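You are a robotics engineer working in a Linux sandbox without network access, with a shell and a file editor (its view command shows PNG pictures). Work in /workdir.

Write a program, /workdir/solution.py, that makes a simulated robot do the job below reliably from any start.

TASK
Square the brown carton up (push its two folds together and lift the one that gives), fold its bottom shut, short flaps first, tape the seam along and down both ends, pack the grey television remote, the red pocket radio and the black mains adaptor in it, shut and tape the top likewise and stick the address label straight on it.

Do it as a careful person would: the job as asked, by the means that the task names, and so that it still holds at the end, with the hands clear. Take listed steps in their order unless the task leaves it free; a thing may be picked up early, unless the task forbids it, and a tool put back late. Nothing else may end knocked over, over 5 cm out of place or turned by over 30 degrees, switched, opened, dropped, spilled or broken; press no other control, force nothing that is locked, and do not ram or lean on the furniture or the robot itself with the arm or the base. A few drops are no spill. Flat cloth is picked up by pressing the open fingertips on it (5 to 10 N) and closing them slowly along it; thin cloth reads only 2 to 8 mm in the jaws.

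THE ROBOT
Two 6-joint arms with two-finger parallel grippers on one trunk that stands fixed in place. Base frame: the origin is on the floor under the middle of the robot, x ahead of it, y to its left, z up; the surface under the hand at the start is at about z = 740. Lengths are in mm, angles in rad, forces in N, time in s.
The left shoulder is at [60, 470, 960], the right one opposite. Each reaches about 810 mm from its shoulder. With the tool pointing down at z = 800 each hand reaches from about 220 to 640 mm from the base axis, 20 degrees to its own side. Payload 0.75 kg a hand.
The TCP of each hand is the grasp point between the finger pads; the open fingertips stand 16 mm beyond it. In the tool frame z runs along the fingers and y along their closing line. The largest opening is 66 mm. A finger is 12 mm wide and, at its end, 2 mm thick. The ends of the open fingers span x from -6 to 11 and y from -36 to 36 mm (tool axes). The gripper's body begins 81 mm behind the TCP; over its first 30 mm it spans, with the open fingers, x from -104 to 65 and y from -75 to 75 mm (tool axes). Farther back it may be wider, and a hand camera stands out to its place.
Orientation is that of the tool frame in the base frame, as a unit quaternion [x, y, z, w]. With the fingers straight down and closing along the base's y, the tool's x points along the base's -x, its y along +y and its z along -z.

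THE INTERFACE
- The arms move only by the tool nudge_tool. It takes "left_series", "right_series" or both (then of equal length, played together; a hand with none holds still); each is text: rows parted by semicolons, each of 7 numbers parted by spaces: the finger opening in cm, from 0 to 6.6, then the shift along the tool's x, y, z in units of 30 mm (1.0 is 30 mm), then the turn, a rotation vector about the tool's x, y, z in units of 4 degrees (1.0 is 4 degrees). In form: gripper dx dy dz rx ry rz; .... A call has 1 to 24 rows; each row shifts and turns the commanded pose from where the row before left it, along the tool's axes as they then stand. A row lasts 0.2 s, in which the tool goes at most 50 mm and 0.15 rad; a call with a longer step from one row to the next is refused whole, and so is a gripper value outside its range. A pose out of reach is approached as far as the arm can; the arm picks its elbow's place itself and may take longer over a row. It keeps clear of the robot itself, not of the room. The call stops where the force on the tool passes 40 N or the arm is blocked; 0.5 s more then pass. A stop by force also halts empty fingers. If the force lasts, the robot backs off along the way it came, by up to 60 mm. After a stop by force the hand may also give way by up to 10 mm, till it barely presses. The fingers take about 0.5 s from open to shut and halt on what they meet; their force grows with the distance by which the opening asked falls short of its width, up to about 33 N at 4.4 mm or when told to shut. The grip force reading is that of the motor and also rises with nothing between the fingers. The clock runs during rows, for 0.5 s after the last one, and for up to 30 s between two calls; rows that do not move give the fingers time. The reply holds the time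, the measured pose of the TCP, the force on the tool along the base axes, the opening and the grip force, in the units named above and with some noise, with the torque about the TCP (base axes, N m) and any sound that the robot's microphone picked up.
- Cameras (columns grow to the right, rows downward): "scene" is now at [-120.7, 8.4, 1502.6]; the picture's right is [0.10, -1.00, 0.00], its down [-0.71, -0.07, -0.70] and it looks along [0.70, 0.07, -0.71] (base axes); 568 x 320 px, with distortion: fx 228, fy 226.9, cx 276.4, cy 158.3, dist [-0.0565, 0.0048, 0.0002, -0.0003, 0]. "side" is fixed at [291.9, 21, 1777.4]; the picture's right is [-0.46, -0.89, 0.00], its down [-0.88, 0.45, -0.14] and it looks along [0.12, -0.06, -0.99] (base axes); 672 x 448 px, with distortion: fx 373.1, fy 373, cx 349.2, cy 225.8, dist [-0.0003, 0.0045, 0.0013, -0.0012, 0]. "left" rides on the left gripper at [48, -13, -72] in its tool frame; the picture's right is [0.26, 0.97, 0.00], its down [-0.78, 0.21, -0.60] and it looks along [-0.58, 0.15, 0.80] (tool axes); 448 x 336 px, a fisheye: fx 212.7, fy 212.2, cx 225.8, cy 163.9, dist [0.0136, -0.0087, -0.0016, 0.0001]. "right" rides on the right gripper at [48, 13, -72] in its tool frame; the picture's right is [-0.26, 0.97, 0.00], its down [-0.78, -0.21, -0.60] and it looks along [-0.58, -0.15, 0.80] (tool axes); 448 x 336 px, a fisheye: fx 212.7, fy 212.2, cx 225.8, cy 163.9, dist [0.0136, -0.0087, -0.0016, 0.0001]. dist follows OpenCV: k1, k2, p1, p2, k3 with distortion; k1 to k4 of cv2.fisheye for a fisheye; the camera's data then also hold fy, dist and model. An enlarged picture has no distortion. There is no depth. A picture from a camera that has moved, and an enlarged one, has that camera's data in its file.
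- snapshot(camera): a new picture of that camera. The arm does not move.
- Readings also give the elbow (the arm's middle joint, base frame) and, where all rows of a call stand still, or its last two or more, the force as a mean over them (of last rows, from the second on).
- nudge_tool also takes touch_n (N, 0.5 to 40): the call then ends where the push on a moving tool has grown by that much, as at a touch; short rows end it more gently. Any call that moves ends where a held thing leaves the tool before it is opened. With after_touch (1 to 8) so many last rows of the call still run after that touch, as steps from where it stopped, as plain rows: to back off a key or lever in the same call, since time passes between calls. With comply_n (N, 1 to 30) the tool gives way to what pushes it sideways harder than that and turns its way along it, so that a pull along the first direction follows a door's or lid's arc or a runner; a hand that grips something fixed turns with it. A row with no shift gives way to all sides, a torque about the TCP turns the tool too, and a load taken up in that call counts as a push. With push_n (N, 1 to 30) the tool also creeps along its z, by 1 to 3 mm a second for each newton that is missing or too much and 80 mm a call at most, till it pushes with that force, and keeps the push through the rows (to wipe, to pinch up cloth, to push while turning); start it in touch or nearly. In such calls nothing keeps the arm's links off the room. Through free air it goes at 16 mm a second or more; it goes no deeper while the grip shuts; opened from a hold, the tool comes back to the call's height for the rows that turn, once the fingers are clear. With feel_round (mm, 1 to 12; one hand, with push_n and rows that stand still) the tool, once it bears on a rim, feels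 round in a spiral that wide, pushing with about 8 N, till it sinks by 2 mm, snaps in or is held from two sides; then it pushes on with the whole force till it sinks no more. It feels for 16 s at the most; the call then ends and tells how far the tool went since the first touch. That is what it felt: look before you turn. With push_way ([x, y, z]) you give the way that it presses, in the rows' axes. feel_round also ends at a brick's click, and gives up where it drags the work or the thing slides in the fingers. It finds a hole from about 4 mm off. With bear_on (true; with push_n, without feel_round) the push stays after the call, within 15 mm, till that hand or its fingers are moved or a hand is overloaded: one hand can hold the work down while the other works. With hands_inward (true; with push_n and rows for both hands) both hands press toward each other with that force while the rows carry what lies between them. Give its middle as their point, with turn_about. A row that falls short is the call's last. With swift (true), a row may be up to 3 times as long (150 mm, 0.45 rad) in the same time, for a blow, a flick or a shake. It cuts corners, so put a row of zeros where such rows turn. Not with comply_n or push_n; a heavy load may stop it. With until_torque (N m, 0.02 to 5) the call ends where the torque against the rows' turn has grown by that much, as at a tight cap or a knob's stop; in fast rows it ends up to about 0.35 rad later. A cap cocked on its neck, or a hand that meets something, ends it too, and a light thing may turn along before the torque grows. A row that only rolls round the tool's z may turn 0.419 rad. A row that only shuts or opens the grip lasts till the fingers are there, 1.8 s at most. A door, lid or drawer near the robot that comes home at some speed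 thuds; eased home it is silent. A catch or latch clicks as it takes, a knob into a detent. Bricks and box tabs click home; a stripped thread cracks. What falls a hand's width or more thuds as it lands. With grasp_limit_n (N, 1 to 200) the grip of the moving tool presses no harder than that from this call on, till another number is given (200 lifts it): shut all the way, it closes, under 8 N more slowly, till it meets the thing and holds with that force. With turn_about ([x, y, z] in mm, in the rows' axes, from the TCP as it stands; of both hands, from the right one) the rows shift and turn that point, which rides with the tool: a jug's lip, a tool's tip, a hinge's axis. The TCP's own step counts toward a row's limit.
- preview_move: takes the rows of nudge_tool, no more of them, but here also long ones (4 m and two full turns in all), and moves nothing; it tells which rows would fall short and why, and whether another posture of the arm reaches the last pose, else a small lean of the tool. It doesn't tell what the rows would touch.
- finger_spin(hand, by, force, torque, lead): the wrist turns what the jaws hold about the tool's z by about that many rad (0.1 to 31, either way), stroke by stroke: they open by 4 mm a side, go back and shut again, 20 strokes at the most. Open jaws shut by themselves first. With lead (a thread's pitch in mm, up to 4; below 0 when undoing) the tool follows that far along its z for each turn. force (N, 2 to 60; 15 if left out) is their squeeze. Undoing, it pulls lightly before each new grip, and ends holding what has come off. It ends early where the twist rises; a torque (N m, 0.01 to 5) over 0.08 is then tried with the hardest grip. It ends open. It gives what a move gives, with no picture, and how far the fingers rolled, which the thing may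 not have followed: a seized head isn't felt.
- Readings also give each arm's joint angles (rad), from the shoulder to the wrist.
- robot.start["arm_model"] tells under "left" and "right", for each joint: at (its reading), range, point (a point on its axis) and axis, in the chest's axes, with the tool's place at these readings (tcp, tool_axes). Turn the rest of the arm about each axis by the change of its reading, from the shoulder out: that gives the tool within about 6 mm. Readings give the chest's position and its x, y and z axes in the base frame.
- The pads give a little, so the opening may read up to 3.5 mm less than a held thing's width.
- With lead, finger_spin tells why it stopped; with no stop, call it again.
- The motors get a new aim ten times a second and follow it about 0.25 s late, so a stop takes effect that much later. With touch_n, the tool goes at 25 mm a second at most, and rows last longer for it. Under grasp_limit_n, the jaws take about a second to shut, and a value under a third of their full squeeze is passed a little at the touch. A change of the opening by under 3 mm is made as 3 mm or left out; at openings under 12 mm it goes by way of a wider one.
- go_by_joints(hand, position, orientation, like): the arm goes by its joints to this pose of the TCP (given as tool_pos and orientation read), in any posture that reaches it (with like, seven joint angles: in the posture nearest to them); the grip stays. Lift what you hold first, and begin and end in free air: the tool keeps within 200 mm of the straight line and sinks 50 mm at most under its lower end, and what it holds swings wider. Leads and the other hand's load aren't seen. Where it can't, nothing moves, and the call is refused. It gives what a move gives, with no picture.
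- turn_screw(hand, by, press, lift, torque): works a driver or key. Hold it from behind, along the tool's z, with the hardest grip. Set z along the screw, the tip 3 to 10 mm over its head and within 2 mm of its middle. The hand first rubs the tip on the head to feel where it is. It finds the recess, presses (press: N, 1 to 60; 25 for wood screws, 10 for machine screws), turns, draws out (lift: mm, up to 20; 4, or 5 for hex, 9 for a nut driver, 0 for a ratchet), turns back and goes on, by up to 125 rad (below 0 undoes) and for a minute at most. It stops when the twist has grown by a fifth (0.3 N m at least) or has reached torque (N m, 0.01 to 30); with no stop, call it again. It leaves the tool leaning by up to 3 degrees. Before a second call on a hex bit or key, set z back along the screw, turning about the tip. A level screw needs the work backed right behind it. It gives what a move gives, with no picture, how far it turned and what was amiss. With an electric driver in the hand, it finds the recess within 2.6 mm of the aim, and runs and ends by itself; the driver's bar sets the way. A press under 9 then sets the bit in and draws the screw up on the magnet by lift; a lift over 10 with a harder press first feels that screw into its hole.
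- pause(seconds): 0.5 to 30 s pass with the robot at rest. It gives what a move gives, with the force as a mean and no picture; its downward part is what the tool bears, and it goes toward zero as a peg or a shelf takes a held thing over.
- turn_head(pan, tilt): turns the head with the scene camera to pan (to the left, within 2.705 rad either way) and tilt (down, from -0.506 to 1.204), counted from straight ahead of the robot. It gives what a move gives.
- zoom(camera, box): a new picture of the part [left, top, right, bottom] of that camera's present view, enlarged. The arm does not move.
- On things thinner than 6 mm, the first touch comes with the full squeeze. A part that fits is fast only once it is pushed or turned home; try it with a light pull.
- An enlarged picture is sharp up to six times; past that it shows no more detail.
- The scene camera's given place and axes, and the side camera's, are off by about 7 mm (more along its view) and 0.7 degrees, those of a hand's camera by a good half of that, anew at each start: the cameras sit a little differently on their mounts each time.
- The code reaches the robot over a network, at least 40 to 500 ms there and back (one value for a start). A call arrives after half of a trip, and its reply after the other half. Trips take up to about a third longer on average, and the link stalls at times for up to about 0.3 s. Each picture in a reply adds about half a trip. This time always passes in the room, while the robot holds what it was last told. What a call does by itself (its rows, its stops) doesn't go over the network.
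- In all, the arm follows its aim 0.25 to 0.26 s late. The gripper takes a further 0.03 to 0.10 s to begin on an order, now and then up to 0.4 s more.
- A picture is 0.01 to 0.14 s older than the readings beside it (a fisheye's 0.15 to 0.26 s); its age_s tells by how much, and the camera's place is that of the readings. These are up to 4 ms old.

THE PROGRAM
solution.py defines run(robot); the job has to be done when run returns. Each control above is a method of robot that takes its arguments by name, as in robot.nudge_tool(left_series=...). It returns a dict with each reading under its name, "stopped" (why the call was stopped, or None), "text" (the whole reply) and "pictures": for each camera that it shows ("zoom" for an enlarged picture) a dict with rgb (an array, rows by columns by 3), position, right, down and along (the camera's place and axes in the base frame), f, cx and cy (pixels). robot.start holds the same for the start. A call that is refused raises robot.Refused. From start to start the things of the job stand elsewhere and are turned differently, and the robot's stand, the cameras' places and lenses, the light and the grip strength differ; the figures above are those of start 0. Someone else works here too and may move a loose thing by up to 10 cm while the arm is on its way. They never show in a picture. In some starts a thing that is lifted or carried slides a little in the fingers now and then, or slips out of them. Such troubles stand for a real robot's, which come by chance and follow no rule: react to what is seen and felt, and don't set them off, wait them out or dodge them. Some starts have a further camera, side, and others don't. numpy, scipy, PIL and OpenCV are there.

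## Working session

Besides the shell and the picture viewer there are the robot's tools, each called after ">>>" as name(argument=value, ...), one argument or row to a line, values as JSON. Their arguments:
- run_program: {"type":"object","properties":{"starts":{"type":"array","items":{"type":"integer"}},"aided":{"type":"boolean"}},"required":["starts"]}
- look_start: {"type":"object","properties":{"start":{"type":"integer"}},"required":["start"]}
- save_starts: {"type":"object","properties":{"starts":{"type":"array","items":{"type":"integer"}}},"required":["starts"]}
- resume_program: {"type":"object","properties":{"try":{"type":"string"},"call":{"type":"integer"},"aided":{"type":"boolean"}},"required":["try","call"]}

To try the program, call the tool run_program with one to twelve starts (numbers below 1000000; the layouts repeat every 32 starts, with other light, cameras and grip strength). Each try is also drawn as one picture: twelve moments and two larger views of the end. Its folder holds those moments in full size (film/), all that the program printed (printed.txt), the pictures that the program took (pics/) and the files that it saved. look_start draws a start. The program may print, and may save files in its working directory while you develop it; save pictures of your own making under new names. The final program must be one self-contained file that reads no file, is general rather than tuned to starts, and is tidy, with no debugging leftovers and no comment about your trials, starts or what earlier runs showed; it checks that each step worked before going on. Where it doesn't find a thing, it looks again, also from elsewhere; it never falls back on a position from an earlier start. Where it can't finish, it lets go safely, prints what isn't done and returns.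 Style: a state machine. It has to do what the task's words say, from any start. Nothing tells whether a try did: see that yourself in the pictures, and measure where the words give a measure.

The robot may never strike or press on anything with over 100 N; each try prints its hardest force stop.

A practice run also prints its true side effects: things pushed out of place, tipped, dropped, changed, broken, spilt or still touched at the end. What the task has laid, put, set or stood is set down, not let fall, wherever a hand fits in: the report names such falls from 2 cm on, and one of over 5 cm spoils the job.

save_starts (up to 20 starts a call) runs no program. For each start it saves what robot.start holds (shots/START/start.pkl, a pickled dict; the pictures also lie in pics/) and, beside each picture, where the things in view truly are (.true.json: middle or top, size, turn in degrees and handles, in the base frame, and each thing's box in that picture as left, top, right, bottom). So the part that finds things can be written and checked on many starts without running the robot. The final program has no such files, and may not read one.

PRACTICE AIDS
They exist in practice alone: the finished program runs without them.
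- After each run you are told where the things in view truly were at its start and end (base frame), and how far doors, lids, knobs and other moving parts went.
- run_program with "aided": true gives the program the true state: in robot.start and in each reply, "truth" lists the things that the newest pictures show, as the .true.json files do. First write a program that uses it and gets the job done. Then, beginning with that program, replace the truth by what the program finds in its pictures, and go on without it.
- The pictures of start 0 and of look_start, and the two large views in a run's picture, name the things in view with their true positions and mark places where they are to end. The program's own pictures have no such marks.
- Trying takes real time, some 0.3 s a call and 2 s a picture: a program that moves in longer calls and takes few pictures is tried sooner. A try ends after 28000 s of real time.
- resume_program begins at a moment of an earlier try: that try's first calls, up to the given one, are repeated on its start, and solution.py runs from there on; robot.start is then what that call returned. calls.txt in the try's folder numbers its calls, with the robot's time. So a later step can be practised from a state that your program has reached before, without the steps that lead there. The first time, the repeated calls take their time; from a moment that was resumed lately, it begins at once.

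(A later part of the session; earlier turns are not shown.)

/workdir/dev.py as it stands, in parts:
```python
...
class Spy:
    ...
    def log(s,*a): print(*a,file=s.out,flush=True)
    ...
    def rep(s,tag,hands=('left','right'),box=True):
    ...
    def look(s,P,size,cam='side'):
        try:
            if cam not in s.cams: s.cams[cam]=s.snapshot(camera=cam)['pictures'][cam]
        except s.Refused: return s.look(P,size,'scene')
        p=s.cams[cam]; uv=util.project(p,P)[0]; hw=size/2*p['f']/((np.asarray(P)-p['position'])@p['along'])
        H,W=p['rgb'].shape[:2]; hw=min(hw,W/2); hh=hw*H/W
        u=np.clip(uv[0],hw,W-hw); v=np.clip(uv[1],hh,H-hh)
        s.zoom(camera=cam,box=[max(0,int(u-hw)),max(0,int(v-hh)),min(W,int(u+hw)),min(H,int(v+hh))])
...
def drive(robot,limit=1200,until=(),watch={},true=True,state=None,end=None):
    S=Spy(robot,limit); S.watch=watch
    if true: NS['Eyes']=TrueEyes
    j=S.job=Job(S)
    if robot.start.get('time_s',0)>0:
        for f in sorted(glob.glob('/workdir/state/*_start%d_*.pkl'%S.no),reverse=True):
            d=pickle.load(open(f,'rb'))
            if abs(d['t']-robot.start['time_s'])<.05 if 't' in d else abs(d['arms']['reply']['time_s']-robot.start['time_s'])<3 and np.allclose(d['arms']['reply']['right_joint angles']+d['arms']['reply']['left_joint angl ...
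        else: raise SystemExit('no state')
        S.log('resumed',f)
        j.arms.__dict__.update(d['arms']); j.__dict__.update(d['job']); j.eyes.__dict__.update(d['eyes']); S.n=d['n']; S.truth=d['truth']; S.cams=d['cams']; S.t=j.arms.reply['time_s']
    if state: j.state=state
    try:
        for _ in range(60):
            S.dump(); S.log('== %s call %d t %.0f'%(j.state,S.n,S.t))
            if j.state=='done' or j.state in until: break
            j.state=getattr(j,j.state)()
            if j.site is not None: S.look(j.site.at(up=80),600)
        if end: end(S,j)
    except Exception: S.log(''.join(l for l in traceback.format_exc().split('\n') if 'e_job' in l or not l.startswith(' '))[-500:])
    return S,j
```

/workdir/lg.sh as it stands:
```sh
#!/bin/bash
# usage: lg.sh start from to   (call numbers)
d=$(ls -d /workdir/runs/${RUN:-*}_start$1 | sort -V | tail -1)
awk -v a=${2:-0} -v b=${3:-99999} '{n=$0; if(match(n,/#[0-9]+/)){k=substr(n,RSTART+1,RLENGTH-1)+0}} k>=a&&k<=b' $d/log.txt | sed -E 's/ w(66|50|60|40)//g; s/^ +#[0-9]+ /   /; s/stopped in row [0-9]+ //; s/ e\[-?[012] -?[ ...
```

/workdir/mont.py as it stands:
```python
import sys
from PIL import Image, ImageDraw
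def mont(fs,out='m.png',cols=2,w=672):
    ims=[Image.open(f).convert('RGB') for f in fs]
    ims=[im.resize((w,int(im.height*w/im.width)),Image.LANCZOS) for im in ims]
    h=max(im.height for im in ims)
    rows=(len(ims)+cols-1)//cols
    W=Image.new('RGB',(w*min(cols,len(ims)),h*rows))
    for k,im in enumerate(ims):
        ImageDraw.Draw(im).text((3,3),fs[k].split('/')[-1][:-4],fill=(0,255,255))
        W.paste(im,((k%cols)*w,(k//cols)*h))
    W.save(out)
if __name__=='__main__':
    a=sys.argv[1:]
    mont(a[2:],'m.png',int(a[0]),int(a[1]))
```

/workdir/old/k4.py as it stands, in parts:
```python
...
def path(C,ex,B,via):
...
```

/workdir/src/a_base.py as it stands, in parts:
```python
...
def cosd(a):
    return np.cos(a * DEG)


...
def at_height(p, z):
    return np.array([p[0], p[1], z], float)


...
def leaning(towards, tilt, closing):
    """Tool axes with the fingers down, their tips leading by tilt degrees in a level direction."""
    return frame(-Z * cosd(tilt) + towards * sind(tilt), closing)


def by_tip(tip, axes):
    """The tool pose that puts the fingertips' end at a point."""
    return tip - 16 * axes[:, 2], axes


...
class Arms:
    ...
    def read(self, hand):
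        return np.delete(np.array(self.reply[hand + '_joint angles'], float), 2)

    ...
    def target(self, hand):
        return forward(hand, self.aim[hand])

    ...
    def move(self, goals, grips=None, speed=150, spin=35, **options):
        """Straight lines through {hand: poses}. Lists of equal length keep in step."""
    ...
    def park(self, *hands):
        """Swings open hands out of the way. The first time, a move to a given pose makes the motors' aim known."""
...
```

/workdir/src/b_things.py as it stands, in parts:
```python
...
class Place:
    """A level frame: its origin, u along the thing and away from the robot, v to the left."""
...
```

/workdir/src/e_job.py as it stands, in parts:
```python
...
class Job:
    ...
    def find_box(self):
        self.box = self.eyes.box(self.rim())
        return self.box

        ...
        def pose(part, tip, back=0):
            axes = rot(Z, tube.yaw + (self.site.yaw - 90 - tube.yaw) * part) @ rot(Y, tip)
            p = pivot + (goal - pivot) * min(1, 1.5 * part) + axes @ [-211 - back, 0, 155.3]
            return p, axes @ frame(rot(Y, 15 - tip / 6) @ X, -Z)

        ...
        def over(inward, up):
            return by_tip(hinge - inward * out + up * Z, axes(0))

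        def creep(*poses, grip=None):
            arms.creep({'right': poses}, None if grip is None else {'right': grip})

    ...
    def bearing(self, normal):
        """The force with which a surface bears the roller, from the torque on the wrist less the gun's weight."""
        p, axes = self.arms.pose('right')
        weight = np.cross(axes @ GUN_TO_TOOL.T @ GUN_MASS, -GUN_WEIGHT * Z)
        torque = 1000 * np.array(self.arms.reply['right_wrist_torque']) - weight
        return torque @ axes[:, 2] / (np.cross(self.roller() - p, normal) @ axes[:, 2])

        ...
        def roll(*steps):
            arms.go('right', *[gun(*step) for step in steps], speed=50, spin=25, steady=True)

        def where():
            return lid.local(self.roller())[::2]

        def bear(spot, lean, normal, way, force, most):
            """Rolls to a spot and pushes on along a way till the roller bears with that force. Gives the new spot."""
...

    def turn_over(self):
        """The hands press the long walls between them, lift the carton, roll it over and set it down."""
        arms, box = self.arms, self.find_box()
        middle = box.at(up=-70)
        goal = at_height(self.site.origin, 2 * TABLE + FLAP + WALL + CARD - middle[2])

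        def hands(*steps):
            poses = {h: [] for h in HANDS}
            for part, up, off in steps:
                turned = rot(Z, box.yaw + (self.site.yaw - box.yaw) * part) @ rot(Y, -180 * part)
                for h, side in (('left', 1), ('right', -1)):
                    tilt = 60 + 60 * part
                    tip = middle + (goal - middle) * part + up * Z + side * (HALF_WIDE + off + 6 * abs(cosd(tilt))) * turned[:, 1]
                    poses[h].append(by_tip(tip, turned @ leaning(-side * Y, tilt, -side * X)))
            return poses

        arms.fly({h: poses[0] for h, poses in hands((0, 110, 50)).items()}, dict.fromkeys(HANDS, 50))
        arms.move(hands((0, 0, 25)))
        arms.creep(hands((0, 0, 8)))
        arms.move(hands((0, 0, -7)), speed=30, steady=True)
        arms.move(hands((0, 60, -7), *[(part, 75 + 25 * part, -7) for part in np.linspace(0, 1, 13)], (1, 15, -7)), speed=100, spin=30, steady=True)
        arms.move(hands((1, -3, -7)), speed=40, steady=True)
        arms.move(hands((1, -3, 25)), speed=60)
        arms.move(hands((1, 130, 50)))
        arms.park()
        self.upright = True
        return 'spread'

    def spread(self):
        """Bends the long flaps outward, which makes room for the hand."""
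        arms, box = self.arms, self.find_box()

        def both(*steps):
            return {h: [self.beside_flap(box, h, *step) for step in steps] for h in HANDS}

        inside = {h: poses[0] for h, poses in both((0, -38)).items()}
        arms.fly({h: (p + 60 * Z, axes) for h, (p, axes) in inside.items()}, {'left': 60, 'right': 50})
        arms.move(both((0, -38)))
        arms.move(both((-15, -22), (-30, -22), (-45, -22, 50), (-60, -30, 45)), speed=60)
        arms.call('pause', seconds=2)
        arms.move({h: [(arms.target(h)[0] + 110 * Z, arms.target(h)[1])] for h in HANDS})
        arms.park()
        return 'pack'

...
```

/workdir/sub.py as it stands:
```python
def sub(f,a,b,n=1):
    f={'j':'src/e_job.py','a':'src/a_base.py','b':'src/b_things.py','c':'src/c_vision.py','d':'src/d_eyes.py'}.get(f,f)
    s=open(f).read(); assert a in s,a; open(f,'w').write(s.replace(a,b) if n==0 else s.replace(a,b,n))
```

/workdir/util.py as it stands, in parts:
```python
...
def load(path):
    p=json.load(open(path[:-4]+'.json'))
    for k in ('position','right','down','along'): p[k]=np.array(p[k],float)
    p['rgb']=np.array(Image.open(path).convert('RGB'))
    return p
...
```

View /workdir/m.png

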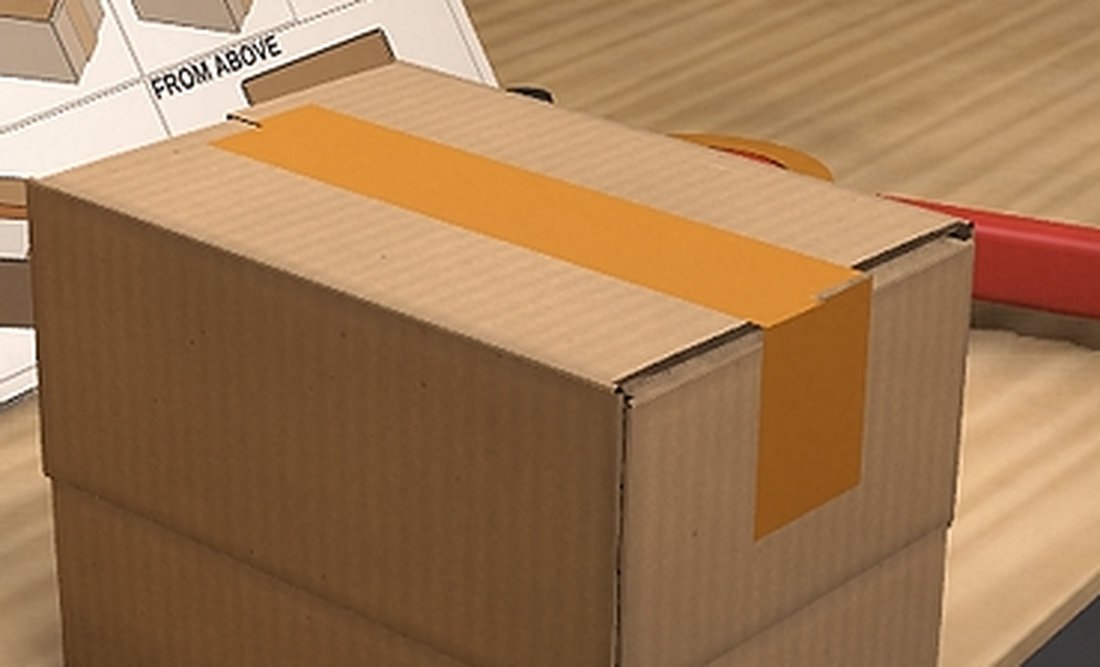

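```bash
cd /workdir; python3 - <<'E'
from sub import sub
sub('j','''        top = 6
        for _ in range(12):
            roll((far, top, 15))
            if self.bearing(lid.u) > 1.2:
                top += 3.5
            elif far > 88:
                far, top = far - 10, top + 1
            else:
                break
        top = bear((far - 4, top - 20), 15, Z, (0, -1), 5, 12)[1]
''','''        top, landing = 6, where()[0] - 14
        for _ in range(12):
            roll((far, top, 15))
            ahead = where()[0] - landing
            if ahead < 1.5:
                break
            if self.bearing(lid.u) > 1.2:
                top += 3.5
            else:
                far, top = far - min(ahead, 8), top + 1
        top = bear((far - 3, top - 20), 15, Z, (0, -1), 5, 12)[1]
''')
E
cat > solution.py <<'E'
import sys; sys.path.insert(0,'/workdir')
from dev import *
def run(robot):
    drive(robot,600,until=('turn_over',))
E
```

```text
(no output)
```

>>> resume_program(
  try="034_start13",
  call=93,
  aided=true,
)

```text
start 13: the program ran to its end; ended at 242 s after 40 calls; force stops 0; side effects: none; picture: runs/040_start13/film.png
truly, at the start (base frame, mm): brown carton middle [383.0, -131.0, 742.0], turned -88.0 degrees; grey television remote middle [367.0, 111.0, 750.0], turned -88.0 degrees; brown carton inside top [343.0, -132.0, 818.0], turned -88.0 degrees; red pocket radio middle [323.0, 44.0, 754.0], turned 89.0 degrees; black mains adaptor middle [545.0, 80.0, 755.0], turned -90.0 degrees; address label middle [629.0, -100.0, 815.0], turned -90.0 degrees; brown carton back wall middle [388.0, -280.0, 751.0], turned to 178.0 degrees (shut 90.0, open 0.0); brown carton back bottom flap middle [304.0, -283.0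, 751.0], turned to 0.0 degrees (shut 90.0, open 0.0); brown carton front bottom flap middle [299.0, -133.0, 742.0], turned to 0.0 degrees (shut 90.0, open 0.0); brown carton left wall middle [381.0, -96.0, 748.0], turned to 2.0 degrees (shut 90.0, open 0.0); brown carton back top flap middle [471.0, -278.0, 751.0], turned to 0.0 degrees (shut 90.0, open 0.0); brown carton right bottom flap middle [309.0, -318.0, 744.0], turned to -0.0 degrees (shut 90.0, open 0.0); brown carton left bottom flap middle [302.0, -98.0, 748.0], turned to 0.0 degrees (shut 90.0, open 0.0); brown carton front top flap middle [466.0, -128.0, 742.0], turned to 0.0 degrees (shut 90.0, open 0.0); brown carton left top flap middle [461.0, -93.0, 748.0], turned to 0.0 degrees (shut 90.0, open 0.0); label feeder middle [655.0, -100.0, 777.0], turned -90.0 degrees
truly, at the end (base frame, mm): brown carton middle [370.0, -79.0, 861.0], turned 172.0 degrees; grey television remote middle [367.0, 111.0, 750.0], turned -88.0 degrees; brown carton inside top [360.0, -155.0, 901.0], turned 172.0 degrees; red pocket radio middle [321.0, 58.0, 754.0], turned 92.0 degrees; black mains adaptor middle [545.0, 80.0, 755.0], turned -90.0 degrees; address label middle [629.0, -100.0, 815.0], turned -90.0 degrees; red tape gun middle [457.0, -509.0, 769.0], turned 10.0 degrees; brown carton back wall middle [354.0, -232.0, 861.0], turned to 88.2 degrees (shut 90.0, open 0.0); brown carton back bottom flap middle [359.0, -194.0, 907.0], turned to 90.2 degrees (shut 90.0, open 0.0); brown carton left bottom flap middle [435.0, -167.0, 903.0], turned to 90.0 degrees (shut 90.0, open 0.0); brown carton back top flap middle [354.0, -232.0, 778.0], turned to -0.5 degrees (shut 90.0, open 0.0); brown carton right bottom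 flap middle [289.0, -144.0, 903.0], turned to 90.0 degrees (shut 90.0, open 0.0); brown carton left wall middle [473.0, -171.0, 861.0], turned to 91.8 degrees (shut 90.0, open 0.0); brown carton front bottom flap middle [365.0, -117.0, 907.0], turned to 90.3 degrees (shut 90.0, open 0.0)
truly, parts that move: brown carton back wall turns from 90 (shut) to 0 (open) degrees: 178 at the start, 88.2 to 178 on the way, 88.2 at the end; brown carton back bottom flap turns from 90 (shut) to 0 (open) degrees: 0 at the start, 0 to 90.3 on the way, 90.2 at the end; brown carton front bottom flap turns from 90 (shut) to 0 (open) degrees: 0 at the start, 0 to 90.3 on the way, 90.3 at the end; brown carton left wall turns from 90 (shut) to 0 (open) degrees: 2 at the start, 2 to 91.8 on the way, 91.8 at the end; brown carton back top flap turns from 90 (shut) to 0 (open) degrees: 0 at the start, -1.2 to 0.2 on the way, -0.5 at the end; brown carton right bottom flap turns from 90 (shut) to 0 (open) degrees: -0 at the start, -0 to 90.2 on the way, 90 at the end; brown carton left bottom flap turns from 90 (shut) to 0 (open) degrees: 0 at the start, 0 to 90 on the way, 90 at the end; brown carton front top flap turns from 90 (shut) to 0 (open) degrees: 0 at the start, 0 to 3.2 on the way, 1.6 at the end
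```

```bash
cd /workdir; ./lg.sh 13 96 108; ./lg.sh 13 108 | grep -v '^#'
```

```text
#96 tape:226 gun[-3 5 -3] a0 T-0.02 d6 |R[135 0 -57] e[2 2 -8] F[21 4 -13] w22
#97 tape:227 gun[-1 12 -3] a2 T-0.67 d42 |R[116 -2 -52] e[7 -5 0] F[23 4 -11] w22
   heard: rip
#98 tape:228 gun[-1 11 -4] a2 T-0.70 d43 |R[116 -2 -24] e[8 -4 -2] F[2 -2 -14] w22
   heard: rip
#99 tape:231 gun[-1 12 -4] a2 T-0.37 d18 |R[111 -2 7] e[6 -4 1] F[0 -2 -11] w22 || in[360 -157 901] y-8 sq92 ft3
#100 tape:231 gun[-1 11 -3] a2 T-0.23 d14 |R[108 -1 10] e[4 -2 0] F[2 -0 -12] w22
#101 tape:231 gun[-1 12 -3] a2 T-0.09 d5 |R[106 -1 12] e[4 -0 -2] F[0 -2 -13] w22
#102 tape:231 gun[-1 10 -4] a2 T0.09 d-2 |R[102 -1 12] e[4 0 -3] F[19 4 -8] w22
   heard: rip
#103 tape:239 gun[-2 2 -3] a-1 T0.52 d-32 |R[97 2 10] e[3 -3 14] F[6 1 8] w22
   heard: rip
#104 tape:242 gun[-3 -1 -3] a-1 T0.51 d-30 |R[55 3 8] e[4 -2 13] F[16 4 -1] w22
   heard: rip
#105 tape:243 gun[-3 1 -3] a-1 T0.46 d-29 |R[35 4 9] e[4 -1 13] F[14 3 -1] w22
#106 tape:245 |L[290 -153 956] e[0 2 -3] F[3 -2 -8]
#107 tape:246 |L[393 -105 923] F[3 -4 6] w20 || in[360 -158 901] y-8 sq92 ft3
#108 tape:247 |L[394 -104 915] F[6 -9 10] w20 || in[360 -159 901] y-8 sq92 ft2
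   heard: rip, rip
   heard: rip, rip
   heard: rip
   heard: rip
   heard: rip
   heard: rip
   heard: snap
== return_gun call 125 t 223
== turn_over call 133 t 242
```

```bash
cd /workdir; tail -32 runs/039_start13/calls.txt | cut -c1-260
```

```text
125 220.6 s nudge_tool
126 224.9 s nudge_tool
127 225.1 s zoom
128 229.2 s nudge_tool
129 231.3 s nudge_tool
130 232.4 s nudge_tool
131 237.9 s nudge_tool
132 239.6 s nudge_tool
133 240.8 s nudge_tool
134 243.1 s nudge_tool
135 243.3 s zoom
136 243.6 s snapshot
137 247.9 s nudge_tool
138 248.1 s zoom
139 249.7 s nudge_tool
140 249.8 s zoom
141 251.0 s nudge_tool
142 251.2 s zoom
143 252.7 s nudge_tool
144 252.9 s zoom
145 258.5 s nudge_tool
146 263.0 s nudge_tool
147 263.2 s zoom
148 266.4 s nudge_tool
149 266.5 s zoom
150 267.9 s nudge_tool
151 268.1 s zoom
152 270.0 s nudge_tool
153 270.2 s zoom
154 275.2 s nudge_tool
155 275.4 s zoom
156 275.6 s zoom
```

```bash
cd /workdir; python3 - <<'E'
import re
s=open('src/e_job.py').read()
a=s.index('    def turn_over(self):'); b=s.index('    def spread(self):')
s=s[:a]+'''    def turn_over(self):
        """The hands press the long walls between them. The left is the pivot, while the right rolls the carton over."""
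        arms, box = self.arms, self.find_box()
        middle = box.at(up=-70)
        goal = at_height(self.site.origin, 2 * TABLE + FLAP + WALL + CARD - middle[2])

        def hands(off, *steps):
            poses = {h: [] for h in HANDS}
            for part, up in steps:
                at = Place(middle + (goal - middle) * part + up * Z, box.yaw + (self.site.yaw - box.yaw) * part)
                tilt = 60 + 60 * part
                rolled = rot(Z, at.yaw) @ rot(Y, -180 * part) @ leaning(Y, tilt, X)
                poses['left'].append(by_tip(at.at(0, HALF_WIDE + off + 3), leaning(-at.v, 60, -at.u)))
                poses['right'].append(by_tip(at.at(0, -HALF_WIDE - off - 6 * abs(cosd(tilt))), rolled))
            return poses

        def squeeze():
            return sum(side * (arms.pose(h)[0] - arms.target(h)[0]) @ box.v for h, side in zip(HANDS, (1, -1)))

        arms.fly({h: poses[0] for h, poses in hands(50, (0, 110)).items()}, {'left': 0, 'right': 64})
        arms.move(hands(25, (0, 0)))
        arms.creep(hands(8, (0, 0)))
        off = -2
        for _ in range(4):
            arms.move(hands(off, (0, 0)), speed=30, steady=True)
            if squeeze() > 8.5:
                break
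            off -= (11 - squeeze()) / 2
        arms.move(hands(off, (0, 60), (0, 75)), speed=100, steady=True)
        for parts in np.linspace(0, 1, 13)[1:].reshape(4, 3):
            arms.move(hands(off, *[(part, 75 + 25 * part) for part in parts]), speed=100, spin=30, steady=True)
        arms.move(hands(off, (1, 15)), speed=100, steady=True)
        arms.move(hands(off, (1, -3)), speed=40, steady=True)
        arms.move(hands(25, (1, -3)), speed=60)
        arms.move(hands(50, (1, 130)))
        arms.park()
        self.upright = True
        return 'spread'

'''+s[b:]
open('src/e_job.py','w').write(s)
E
cat > solution.py <<'E'
import sys; sys.path.insert(0,'/workdir')
from dev import *
def run(robot):
    drive(robot,600,until=('pack',),watch={'turn_over':(600,'side'),'spread':(600,'side')})
E
```

```text
(no output)
```

>>> resume_program(
  try="040_start13",
  call=133,
  aided=true,
)

```text
start 13: the program crashed; ended at 242 s after 0 calls; force stops 0; side effects: none; picture: runs/041_start13/film.png
truly, at the start (base frame, mm): brown carton middle [383.0, -131.0, 742.0], turned -88.0 degrees; grey television remote middle [367.0, 111.0, 750.0], turned -88.0 degrees; brown carton inside top [343.0, -132.0, 818.0], turned -88.0 degrees; red pocket radio middle [323.0, 44.0, 754.0], turned 89.0 degrees; black mains adaptor middle [545.0, 80.0, 755.0], turned -90.0 degrees; address label middle [629.0, -100.0, 815.0], turned -90.0 degrees; brown carton back wall middle [388.0, -280.0, 751.0], turned to 178.0 degrees (shut 90.0, open 0.0); brown carton back bottom flap middle [304.0, -283.0, 751.0], turned to 0.0 degrees (shut 90.0, open 0.0); brown carton front bottom flap middle [299.0, -133.0, 742.0], turned to 0.0 degrees (shut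 90.0, open 0.0); brown carton left wall middle [381.0, -96.0, 748.0], turned to 2.0 degrees (shut 90.0, open 0.0); brown carton back top flap middle [471.0, -278.0, 751.0], turned to 0.0 degrees (shut 90.0, open 0.0); brown carton right bottom flap middle [309.0, -318.0, 744.0], turned to -0.0 degrees (shut 90.0, open 0.0); brown carton left bottom flap middle [302.0, -98.0, 748.0], turned to 0.0 degrees (shut 90.0, open 0.0); brown carton front top flap middle [466.0, -128.0, 742.0], turned to 0.0 degrees (shut 90.0, open 0.0); brown carton left top flap middle [461.0, -93.0, 748.0], turned to 0.0 degrees (shut 90.0, open 0.0); label feeder middle [655.0, -100.0, 777.0], turned -90.0 degrees
truly, at the end (base frame, mm): brown carton middle [370.0, -79.0, 861.0], turned 172.0 degrees; grey television remote middle [367.0, 111.0, 750.0], turned -88.0 degrees; brown carton inside top [360.0, -155.0, 901.0], turned 172.0 degrees; red pocket radio middle [321.0, 58.0, 754.0], turned 92.0 degrees; black mains adaptor middle [545.0, 80.0, 755.0], turned -90.0 degrees; address label middle [629.0, -100.0, 815.0], turned -90.0 degrees; red tape gun middle [457.0, -509.0, 769.0], turned 10.0 degrees; brown carton back wall middle [354.0, -232.0, 861.0], turned to 88.2 degrees (shut 90.0, open 0.0); brown carton back bottom flap middle [359.0, -194.0, 907.0], turned to 90.2 degrees (shut 90.0, open 0.0); brown carton left bottom flap middle [435.0, -167.0, 903.0], turned to 90.0 degrees (shut 90.0, open 0.0); brown carton back top flap middle [354.0, -232.0, 778.0], turned to -0.5 degrees (shut 90.0, open 0.0); brown carton right bottom flap middle [289.0, -144.0, 903.0], turned to 90.0 degrees (shut 90.0, open 0.0); brown carton left wall middle [473.0, -171.0, 861.0], turned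 to 91.8 degrees (shut 90.0, open 0.0); brown carton front bottom flap middle [365.0, -117.0, 907.0], turned to 90.3 degrees (shut 90.0, open 0.0)
truly, parts that move: brown carton back wall turns from 90 (shut) to 0 (open) degrees: 178 at the start, 88.2 to 178 on the way, 88.2 at the end; brown carton back bottom flap turns from 90 (shut) to 0 (open) degrees: 0 at the start, 0 to 90.3 on the way, 90.2 at the end; brown carton front bottom flap turns from 90 (shut) to 0 (open) degrees: 0 at the start, 0 to 90.3 on the way, 90.3 at the end; brown carton left wall turns from 90 (shut) to 0 (open) degrees: 2 at the start, 2 to 91.8 on the way, 91.8 at the end; brown carton back top flap turns from 90 (shut) to 0 (open) degrees: 0 at the start, -1.2 to 0.2 on the way, -0.5 at the end; brown carton right bottom flap turns from 90 (shut) to 0 (open) degrees: -0 at the start, -0 to 90.2 on the way, 90 at the end; brown carton left bottom flap turns from 90 (shut) to 0 (open) degrees: 0 at the start, 0 to 90 on the way, 90 at the end; brown carton front top flap turns from 90 (shut) to 0 (open) degrees: 0 at the start, 0 to 3.2 on the way, 1.6 at the end
no state
```

```bash
cd /workdir; ./lg.sh 13 133; cat last.sh; ls runs/041_start13/pics/*zoom.png
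```

```text
#!/bin/bash
# usage: last.sh start [cols width [pattern [n]]]
d=$(ls -d /workdir/runs/*_start$1* | sort -V | tail -1); echo $d; [ -z "$Q" ] && cat $d/log.txt; tail -4 $d/printed.txt
fs=$(ls $d/pics/*.png | grep -v '/000_' | grep -E "${4:-.}" | sort -V | tail -${5:-12})
python3 /workdir/mont.py ${2:-3} ${3:-448} $fs
runs/041_start13/pics/168_zoom.png
```

```bash
cd /workdir; python3 - <<'E'
from sub import sub
sub('dev.py',"if abs(d['t']-robot.start['time_s'])<.05 if 't' in d else abs(d['arms']['reply']['time_s']-robot.start['time_s'])<3 and np.allclose(d['arms']['reply']['right_joint angles']+d['arms']['reply']['left_joint angles'],robot.start['right_joint angles']+robot.start['left_joint angles'],atol=.01): break",
"if abs(d.get('t',d['arms']['reply']['time_s'])-robot.start['time_s'])<2.5 and ('left_joint angles' not in robot.start or np.allclose(d['arms']['reply']['right_joint angles']+d['arms']['reply']['left_joint angles'],robot.start['right_joint angles']+robot.start['left_joint angles'],atol=.01)): break")
sub('dev.py',"raise SystemExit('no state')","raise SystemExit('no state %s %s'%(robot.start['time_s'],list(robot.start)))")
import pickle
print(pickle.load(open('state/040_start13_133.pkl','rb'))['t'])
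E
tail -3 runs/041_start13/calls.txt; tail -3 runs/040_start13/calls.txt
```

```text
131 239.3 s nudge_tool
132 241.6 s nudge_tool
133 241.7 s zoom
131 239.3 s nudge_tool
132 241.6 s nudge_tool
133 241.7 s zoomTraceback (most recent call last):
  File "<stdin>", line 6, in <module>
ModuleNotFoundError: No module named 'job'
```

>>> resume_program(
  try="040_start13",
  call=133,
  aided=true,
)

```text
start 13: the program ran to its end; ended at 305 s after 47 calls; force stops 4, the hardest at 45 N; side effects: none; picture: runs/042_start13/film.png
truly, at the start (base frame, mm): brown carton middle [383.0, -131.0, 742.0], turned -88.0 degrees; grey television remote middle [367.0, 111.0, 750.0], turned -88.0 degrees; brown carton inside top [343.0, -132.0, 818.0], turned -88.0 degrees; red pocket radio middle [323.0, 44.0, 754.0], turned 89.0 degrees; black mains adaptor middle [545.0, 80.0, 755.0], turned -90.0 degrees; address label middle [629.0, -100.0, 815.0], turned -90.0 degrees; brown carton back wall middle [388.0, -280.0, 751.0], turned to 178.0 degrees (shut 90.0, open 0.0); brown carton back bottom flap middle [304.0, -283.0, 751.0], turned to 0.0 degrees (shut 90.0, open 0.0); brown carton front bottom flap middle [299.0, -133.0, 742.0], turned to 0.0 degrees (shut 90.0, open 0.0); brown carton left wall middle [381.0, -96.0, 748.0], turned to 2.0 degrees (shut 90.0, open 0.0); brown carton back top flap middle [471.0, -278.0, 751.0], turned to 0.0 degrees (shut 90.0, open 0.0); brown carton right bottom flap middle [309.0, -318.0, 744.0], turned to -0.0 degrees (shut 90.0, open 0.0); brown carton left bottom flap middle [302.0, -98.0, 748.0], turned to 0.0 degrees (shut 90.0, open 0.0); brown carton front top flap middle [466.0, -128.0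, 742.0], turned to 0.0 degrees (shut 90.0, open 0.0); brown carton left top flap middle [461.0, -93.0, 748.0], turned to 0.0 degrees (shut 90.0, open 0.0); label feeder middle [655.0, -100.0, 777.0], turned -90.0 degrees
truly, at the end (base frame, mm): brown carton middle [379.0, -85.0, 861.0], turned 170.0 degrees; grey television remote middle [367.0, 111.0, 750.0], turned -88.0 degrees; brown carton inside top [366.0, -161.0, 901.0], turned 170.0 degrees; red pocket radio middle [321.0, 58.0, 754.0], turned 92.0 degrees; black mains adaptor middle [545.0, 80.0, 755.0], turned -90.0 degrees; address label middle [629.0, -100.0, 815.0], turned -90.0 degrees; red tape gun middle [457.0, -509.0, 769.0], turned 10.0 degrees; brown carton back wall middle [357.0, -237.0, 861.0], turned to 88.2 degrees (shut 90.0, open 0.0); brown carton back bottom flap middle [364.0, -200.0, 907.0], turned to 90.1 degrees (shut 90.0, open 0.0); brown carton left bottom flap middle [440.0, -175.0, 903.0], turned to 89.9 degrees (shut 90.0, open 0.0); brown carton back top flap middle [358.0, -234.0, 778.0], turned to 5.2 degrees (shut 90.0, open 0.0); brown carton right bottom flap middle [296.0, -148.0, 903.0], turned to 89.9 degrees (shut 90.0, open 0.0); brown carton left wall middle [478.0, -180.0, 861.0], turned to 91.8 degrees (shut 90.0, open 0.0)
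truly, parts that move: brown carton back wall turns from 90 (shut) to 0 (open) degrees: 178 at the start, 88.2 to 178 on the way, 88.2 at the end; brown carton back bottom flap turns from 90 (shut) to 0 (open) degrees: 0 at the start, 0 to 90.2 on the way, 90.1 at the end; brown carton front bottom flap turns from 90 (shut) to 0 (open) degrees: 0 at the start, 0 to 90.3 on the way, 90.2 at the end; brown carton left wall turns from 90 (shut) to 0 (open) degrees: 2 at the start, 2 to 91.8 on the way, 91.8 at the end; brown carton back top flap turns from 90 (shut) to 0 (open) degrees: 0 at the start, -2.5 to 15.2 on the way, 5.2 at the end; brown carton right bottom flap turns from 90 (shut) to 0 (open) degrees: -0 at the start, -0 to 90 on the way, 89.9 at the end; brown carton left bottom flap turns from 90 (shut) to 0 (open) degrees: 0 at the start, 0 to 90 on the way, 89.9 at the end; brown carton front top flap turns from 90 (shut) to 0 (open) degrees: 0 at the start, -1.2 to 4 on the way, -0.1 at the end
```

```bash
cd /workdir; ./lg.sh 13 133; Q=1 ./last.sh 13 5 380 zoom 20
```

```text
#135 turn_over:309 |L[378 -24 948] F[-12 11 2] w0 |R[341 -285 946] F[3 -1 6] || in[360 -155 901] y-8 sq92 ft2
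#137 turn_over:310 |L[375 -51 838] F[-11 11 5] w0 |R[345 -258 837] e[-0 3 -1] F[-5 -2 6]
#139 turn_over:311 |L[373 -65 838] F[-12 13 5] w0 |R[347 -245 837] F[-9 -3 4]
#141 turn_over:314 |L[371 -74 837] e[-0 3 -0] F[-11 14 6] w0 |R[349 -236 837] F[-9 -5 5] || in[360 -152 901] y-8 sq92 ft2
#143 turn_over:314 |L[374 -74 834] e[3 6 -4] F[-13 18 5] w0 |R[349 -236 836] e[0 -5 -1] F[-10 -10 5] || in[360 -152 901] y-9 sq92
#145 turn_over:318 |L[371 -77 908] e[0 2 -5] F[-1 0 -9] w0 |R[350 -232 913] F[-2 -0 -9] || in[359 -153 901] y-8 sq92
#147 turn_over:320 |L[374 -83 912] F[-13 14 3] w0 |R[353 -236 913] F[1 2 7] || in[362 -154 901] y-9 sq92
#149 turn_over:320 |L[379 -89 912] F[-14 14 2] w0 |R[355 -240 914] F[-10 1 6] || in[365 -157 901] y-10 sq92
#151 turn_over:320 |L[382 -93 912] F[-15 13 2] w0 |R[358 -247 914] e[-0 -3 0] F[-3 -1 -8] || in[365 -158 901] y-10 sq92
#153 turn_over:320 |L[388 -96 913] e[-1 4 -1] F[-15 14 3] w0 |R[361 -254 913] e[-1 -4 -0] F[13 0 -5]
   STOP (left hand): the force on the tool passed its limit at 40 N (the readings
#155 turn_over:321 |L[398 -109 912] F[6 -5 1] w0 |R[361 -252 837] F[3 2 -10]
   STOP (left hand): the force on the tool passed its limit at 40 N (the reading
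#157 turn_over:322 |L[398 -117 913] F[1 -1 0] w0 |R[366 -249 824] F[5 1 -2] || in[365 -159 901] y-10 sq92
   STOP (left hand): the force on the tool passed its limit at 45 N (the reading
#159 turn_over:323 |L[400 -97 913] F[-3 5 -0] w0 |R[358 -277 817] F[-8 -1 1] || in[366 -150 903] y-10 t89 sq92 ft4
#161 turn_over:324 |L[399 -45 953] e[1 0 9] F[15 -14 -4] w0 |R[352 -303 947] e[0 2 4] F[-1 2 -9] || in[365 -157 901] y-10 sq92 ft2
#164 turn_over:325 |L[326 404 1065] e[-3 3 10] F[11 -3 4] |R[327 -538 1060] e[-3 1 6] F[2 0 -7] || in[365 -157 901] y-10 sq92
== spread call 166 t 282
#169 spread:337 |L[383 -96 966] e[3 -1 15] F[-7 12 0] |R[359 -202 957] e[1 1 6] F[2 0 6] || in[365 -157 901] y-10 sq92 ft2
#171 spread:338 |L[383 -96 916] e[2 -1 25] F[3 -1 11] |R[360 -199 912] e[3 3 21] F[-3 -5 24] || in[365 -155 901] y-10 sq92 bt-2 ft4
   STOP (right hand): the force on the tool passed its limit at 43 N (the reading
#173 spread:339 |L[392 -43 880] F[-6 10 -4] |R[356 -236 909] F[-3 -1 0] || in[363 -185 901] y-10 t92 sq92 bt15
#176 spread:341 |L[392 -44 1006] e[1 -1 16] F[-1 1 -10] |R[355 -237 1022] e[-2 -0 3] F[0 -0 -8] || in[366 -161 901] y-10 sq92 bt5
#178 spread:342 |L[328 402 1059] e[-2 1 5] F[12 -4 6] |R[329 -539 1060] e[0 -0 5] F[0 0 -9]
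== pack call 180 t 304
/workdir/runs/042_start13
```

View /workdir/m.png

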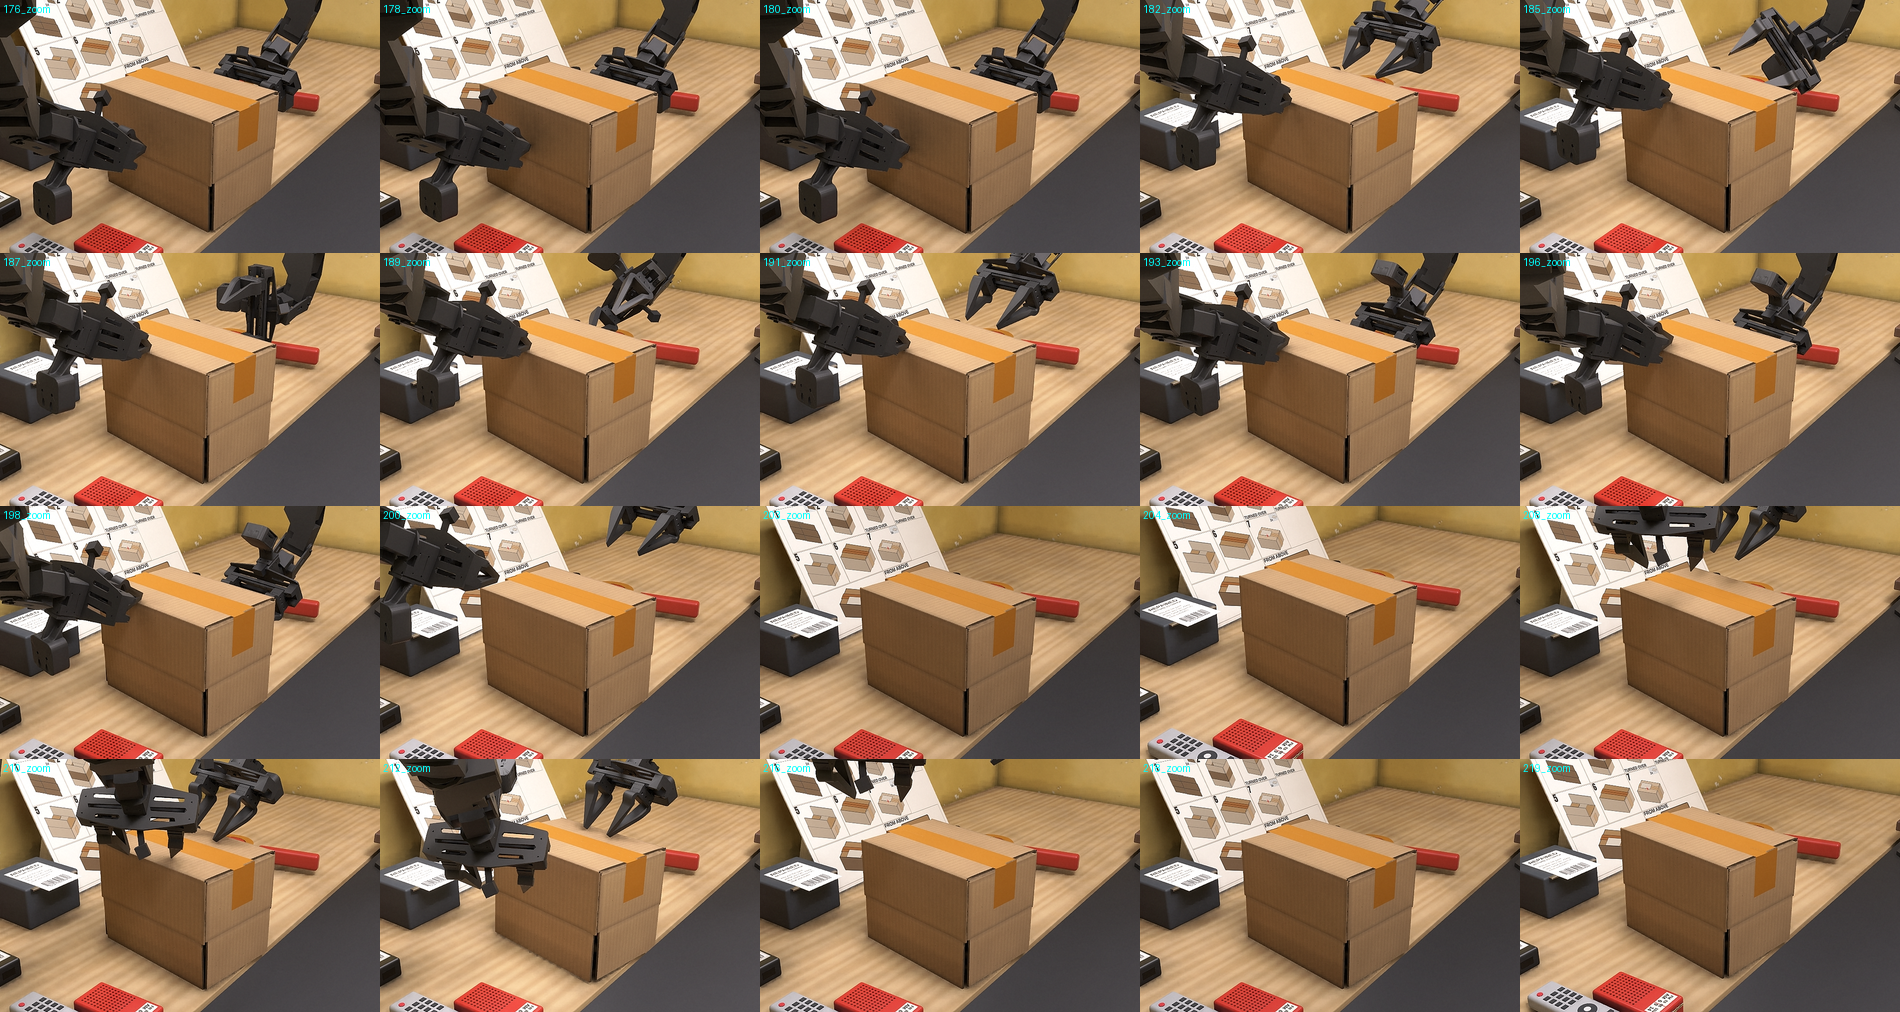

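```bash
cd /workdir; python3 - <<'E'
from sub import sub
sub('j','''            if squeeze() > 8.5:
                break
            off -= (11 - squeeze()) / 2
        arms.move(hands(off, (0, 60), (0, 75)), speed=100, steady=True)
''','''            if squeeze() > 18:
                break
            off -= (21 - squeeze()) / 2
        for up in (10,20,35,55,75): arms.move(hands(off, (0, up)), speed=50, steady=True)
''')
E
cat > solution.py <<'E'
import sys; sys.path.insert(0,'/workdir')
from dev import *
def run(robot):
    drive(robot,600,until=('spread',),watch={'turn_over':(600,'side')})
E
```

```text
(no output)
```

>>> resume_program(
  try="040_start13",
  call=133,
  aided=true,
)

```text
start 13: the program ran to its end; ended at 286 s after 41 calls; force stops 3, the hardest at 45 N; side effects: none; picture: runs/043_start13/film.png
truly, at the start (base frame, mm): brown carton middle [383.0, -131.0, 742.0], turned -88.0 degrees; grey television remote middle [367.0, 111.0, 750.0], turned -88.0 degrees; brown carton inside top [343.0, -132.0, 818.0], turned -88.0 degrees; red pocket radio middle [323.0, 44.0, 754.0], turned 89.0 degrees; black mains adaptor middle [545.0, 80.0, 755.0], turned -90.0 degrees; address label middle [629.0, -100.0, 815.0], turned -90.0 degrees; brown carton back wall middle [388.0, -280.0, 751.0], turned to 178.0 degrees (shut 90.0, open 0.0); brown carton back bottom flap middle [304.0, -283.0, 751.0], turned to 0.0 degrees (shut 90.0, open 0.0); brown carton front bottom flap middle [299.0, -133.0, 742.0], turned to 0.0 degrees (shut 90.0, open 0.0); brown carton left wall middle [381.0, -96.0, 748.0], turned to 2.0 degrees (shut 90.0, open 0.0); brown carton back top flap middle [471.0, -278.0, 751.0], turned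 to 0.0 degrees (shut 90.0, open 0.0); brown carton right bottom flap middle [309.0, -318.0, 744.0], turned to -0.0 degrees (shut 90.0, open 0.0); brown carton left bottom flap middle [302.0, -98.0, 748.0], turned to 0.0 degrees (shut 90.0, open 0.0); brown carton front top flap middle [466.0, -128.0, 742.0], turned to 0.0 degrees (shut 90.0, open 0.0); brown carton left top flap middle [461.0, -93.0, 748.0], turned to 0.0 degrees (shut 90.0, open 0.0); label feeder middle [655.0, -100.0, 777.0], turned -90.0 degrees
truly, at the end (base frame, mm): brown carton middle [384.0, -83.0, 861.0], turned -179.0 degrees; grey television remote middle [367.0, 111.0, 750.0], turned -88.0 degrees; brown carton inside top [385.0, -160.0, 901.0], turned -179.0 degrees; red pocket radio middle [321.0, 58.0, 754.0], turned 92.0 degrees; black mains adaptor middle [545.0, 80.0, 755.0], turned -90.0 degrees; address label middle [629.0, -100.0, 815.0], turned -90.0 degrees; red tape gun middle [457.0, -509.0, 769.0], turned 10.0 degrees; brown carton back wall middle [391.0, -236.0, 861.0], turned to 88.2 degrees (shut 90.0, open 0.0); brown carton back bottom flap middle [390.0, -198.0, 907.0], turned to 90.0 degrees (shut 90.0, open 0.0); brown carton right bottom flap middle [314.0, -159.0, 903.0], turned to 89.9 degrees (shut 90.0, open 0.0); brown carton back top flap middle [391.0, -237.0, 778.0], turned to -0.0 degrees (shut 90.0, open 0.0); brown carton left bottom flap middle [461.0, -160.0, 903.0], turned to 89.9 degrees (shut 90.0, open 0.0); brown carton right wall middle [275.0, -161.0, 861.0], turned to 91.8 degrees (shut 90.0, open 0.0)
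truly, parts that move: brown carton back wall turns from 90 (shut) to 0 (open) degrees: 178 at the start, 88.2 to 178 on the way, 88.2 at the end; brown carton back bottom flap turns from 90 (shut) to 0 (open) degrees: 0 at the start, 0 to 90.2 on the way, 90 at the end; brown carton front bottom flap turns from 90 (shut) to 0 (open) degrees: 0 at the start, 0 to 90.3 on the way, 90.2 at the end; brown carton left wall turns from 90 (shut) to 0 (open) degrees: 2 at the start, 2 to 91.8 on the way, 91.8 at the end; brown carton back top flap turns from 90 (shut) to 0 (open) degrees: 0 at the start, -8.3 to 0 on the way, -0 at the end; brown carton right bottom flap turns from 90 (shut) to 0 (open) degrees: -0 at the start, -0 to 90 on the way, 89.9 at the end; brown carton left bottom flap turns from 90 (shut) to 0 (open) degrees: 0 at the start, 0 to 90 on the way, 89.9 at the end; brown carton front top flap turns from 90 (shut) to 0 (open) degrees: 0 at the start, 0 to 18.5 on the way, 9.5 at the end
```

```bash
cd /workdir; ./lg.sh 13 139; Q=1 ./last.sh 13 5 300 zoom 15
```

```text
#139 turn_over:311 |L[373 -64 837] F[-12 13 5] w0 |R[348 -245 836] F[-8 -3 1]
#141 turn_over:314 |L[371 -73 837] e[0 3 -1] F[-11 15 6] w0 |R[350 -236 838] F[-10 -5 4] || in[360 -152 901] y-9 sq92 ft2
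#143 turn_over:314 |L[380 -74 831] e[10 10 -6] F[-13 24 5] w0 |R[352 -234 837] e[2 -8 -0] F[-12 -16 5] || in[360 -150 902] y-9 sq92
#145 turn_over:318 |L[381 -73 835] e[11 11 -12] F[7 4 -9] w0 |R[353 -233 848] e[3 -7 0] F[1 -10 -10] || in[360 -148 903] y-9 t88 sq92
#147 turn_over:318 |L[382 -73 846] e[11 11 -11] F[10 5 -9] w0 |R[353 -233 857] e[2 -7 -0] F[1 -12 -9]
#149 turn_over:318 |L[382 -73 862] e[12 11 -10] F[3 9 -10] w0 |R[353 -233 872] e[3 -7 0] F[-6 -14 -10] || in[360 -148 903] y-9 t89 sq92
#151 turn_over:318 |L[382 -73 881] e[12 11 -11] F[-1 11 -9] w0 |R[353 -234 892] e[2 -8 -1] F[-4 -10 -9] || in[360 -149 903] y-9 t89 sq92
#153 turn_over:318 |L[381 -73 901] e[11 11 -11] F[0 9 -8] w0 |R[352 -233 912] e[2 -7 -0] F[-3 -8 -9] || in[359 -150 906] y-9 t86 sq92
#155 turn_over:320 |L[383 -80 908] e[9 9 -4] F[-13 22 3] w0 |R[354 -232 918] e[1 -3 5] F[1 -4 9] || in[359 -151 901] y-14 sq92
#157 turn_over:320 |L[389 -85 909] e[10 10 -3] F[-14 22 3] w0 |R[356 -235 917] e[-1 -3 4] F[-12 -6 9] w65 || in[369 -157 902] y-10 t91 sq92
#159 turn_over:320 |L[387 -94 910] e[4 6 -3] F[-14 15 3] w0 |R[360 -245 914] e[0 -6 1] F[-4 -1 -9] || in[381 -168 905] y0 t87 sq92
#161 turn_over:320 |L[388 -101 913] e[1 4 -0] F[-16 15 2] w0 |R[363 -248 918] e[1 -3 4] F[12 0 -3] || in[382 -170 901] y0 sq92
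   STOP (right hand): the force on the tool passed its limit at 45 N (the reading
#163 turn_over:321 |L[391 -107 912] F[-2 2 -0] w0 |R[363 -238 916] F[0 -2 0] || in[382 -159 900] y0 sq92 bt-8 ft9
   STOP (right hand): the force on the tool passed its limit at 40 N (the reading
#165 turn_over:322 |L[393 -110 911] F[-3 3 -0] w0 |R[366 -233 916] F[-3 -2 1] || in[385 -152 900] y1 sq92 bt-8 ft12
#167 turn_over:323 |L[410 -88 908] e[16 -17 96] F[9 -9 38] w0 |R[361 -282 814] e[5 -3 4] F[-2 0 5] || in[385 -139 899] y1 t88 sq92 ft18
   STOP (left hand): the force on the tool passed its limit at 40 N (the readings
#169 turn_over:324 |L[411 -89 912] F[-1 -0 -0] w0 |R[362 -283 816] F[-0 0 5] || in[385 -154 901] y1 sq92 ft10
#172 turn_over:325 |L[325 404 1060] e[-4 3 5] F[11 -3 3] |R[327 -541 1056] F[-0 1 -9] || in[385 -160 901] y1 sq92
== spread call 174 t 286
/workdir/runs/043_start13
```

```bash
cd /workdir; cat > solution.py <<'E'
import sys; sys.path.insert(0,'/workdir')
from dev import *
def exp(S,j):
    arms=j.arms
    def trial(name,pose,grips):
        box=j.find_box(); S.log('--',name)
        def H(off,up): return {h:[pose(box,s,off,up)] for h,s in (('left',1),('right',-1))}
        def sq(): return sum(side*(arms.pose(h)[0]-arms.target(h)[0])@box.v for h,side in zip(HANDS,(1,-1)))
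        arms.fly({h:p[0] for h,p in H(40,100).items()},grips); arms.move(H(20,0)); arms.creep(H(8,0)); off=-2
        for _ in range(4):
            arms.move(H(off,0),speed=30,steady=True)
            if sq()>12: break
            off-=(15-sq())/2
        arms.move(H(off,22),speed=30,steady=True); S.look(j.site.at(up=100),500); S.rep('lifted')
        arms.move(H(off,0),speed=30,steady=True); arms.move(H(25,0)); arms.move(H(50,110))
    trial('flat',lambda b,s,off,up: by_tip(b.at(0,s*(HALF_WIDE+off),up-55),leaning(-s*b.v,88,-s*b.u)),dict(left=50,right=50))
    def edge(b,s,off,up):
        A=leaning(-s*b.v,30,b.v); out=A[:,1]*s
        return by_tip(b.at(0,s*(HALF_WIDE+off),up-18)-33*out,A)
    trial('edge',edge,dict(left=66,right=66))
def run(robot):
    drive(robot,600,until=('turn_over',),end=exp)
E
```

```text
(no output)
```

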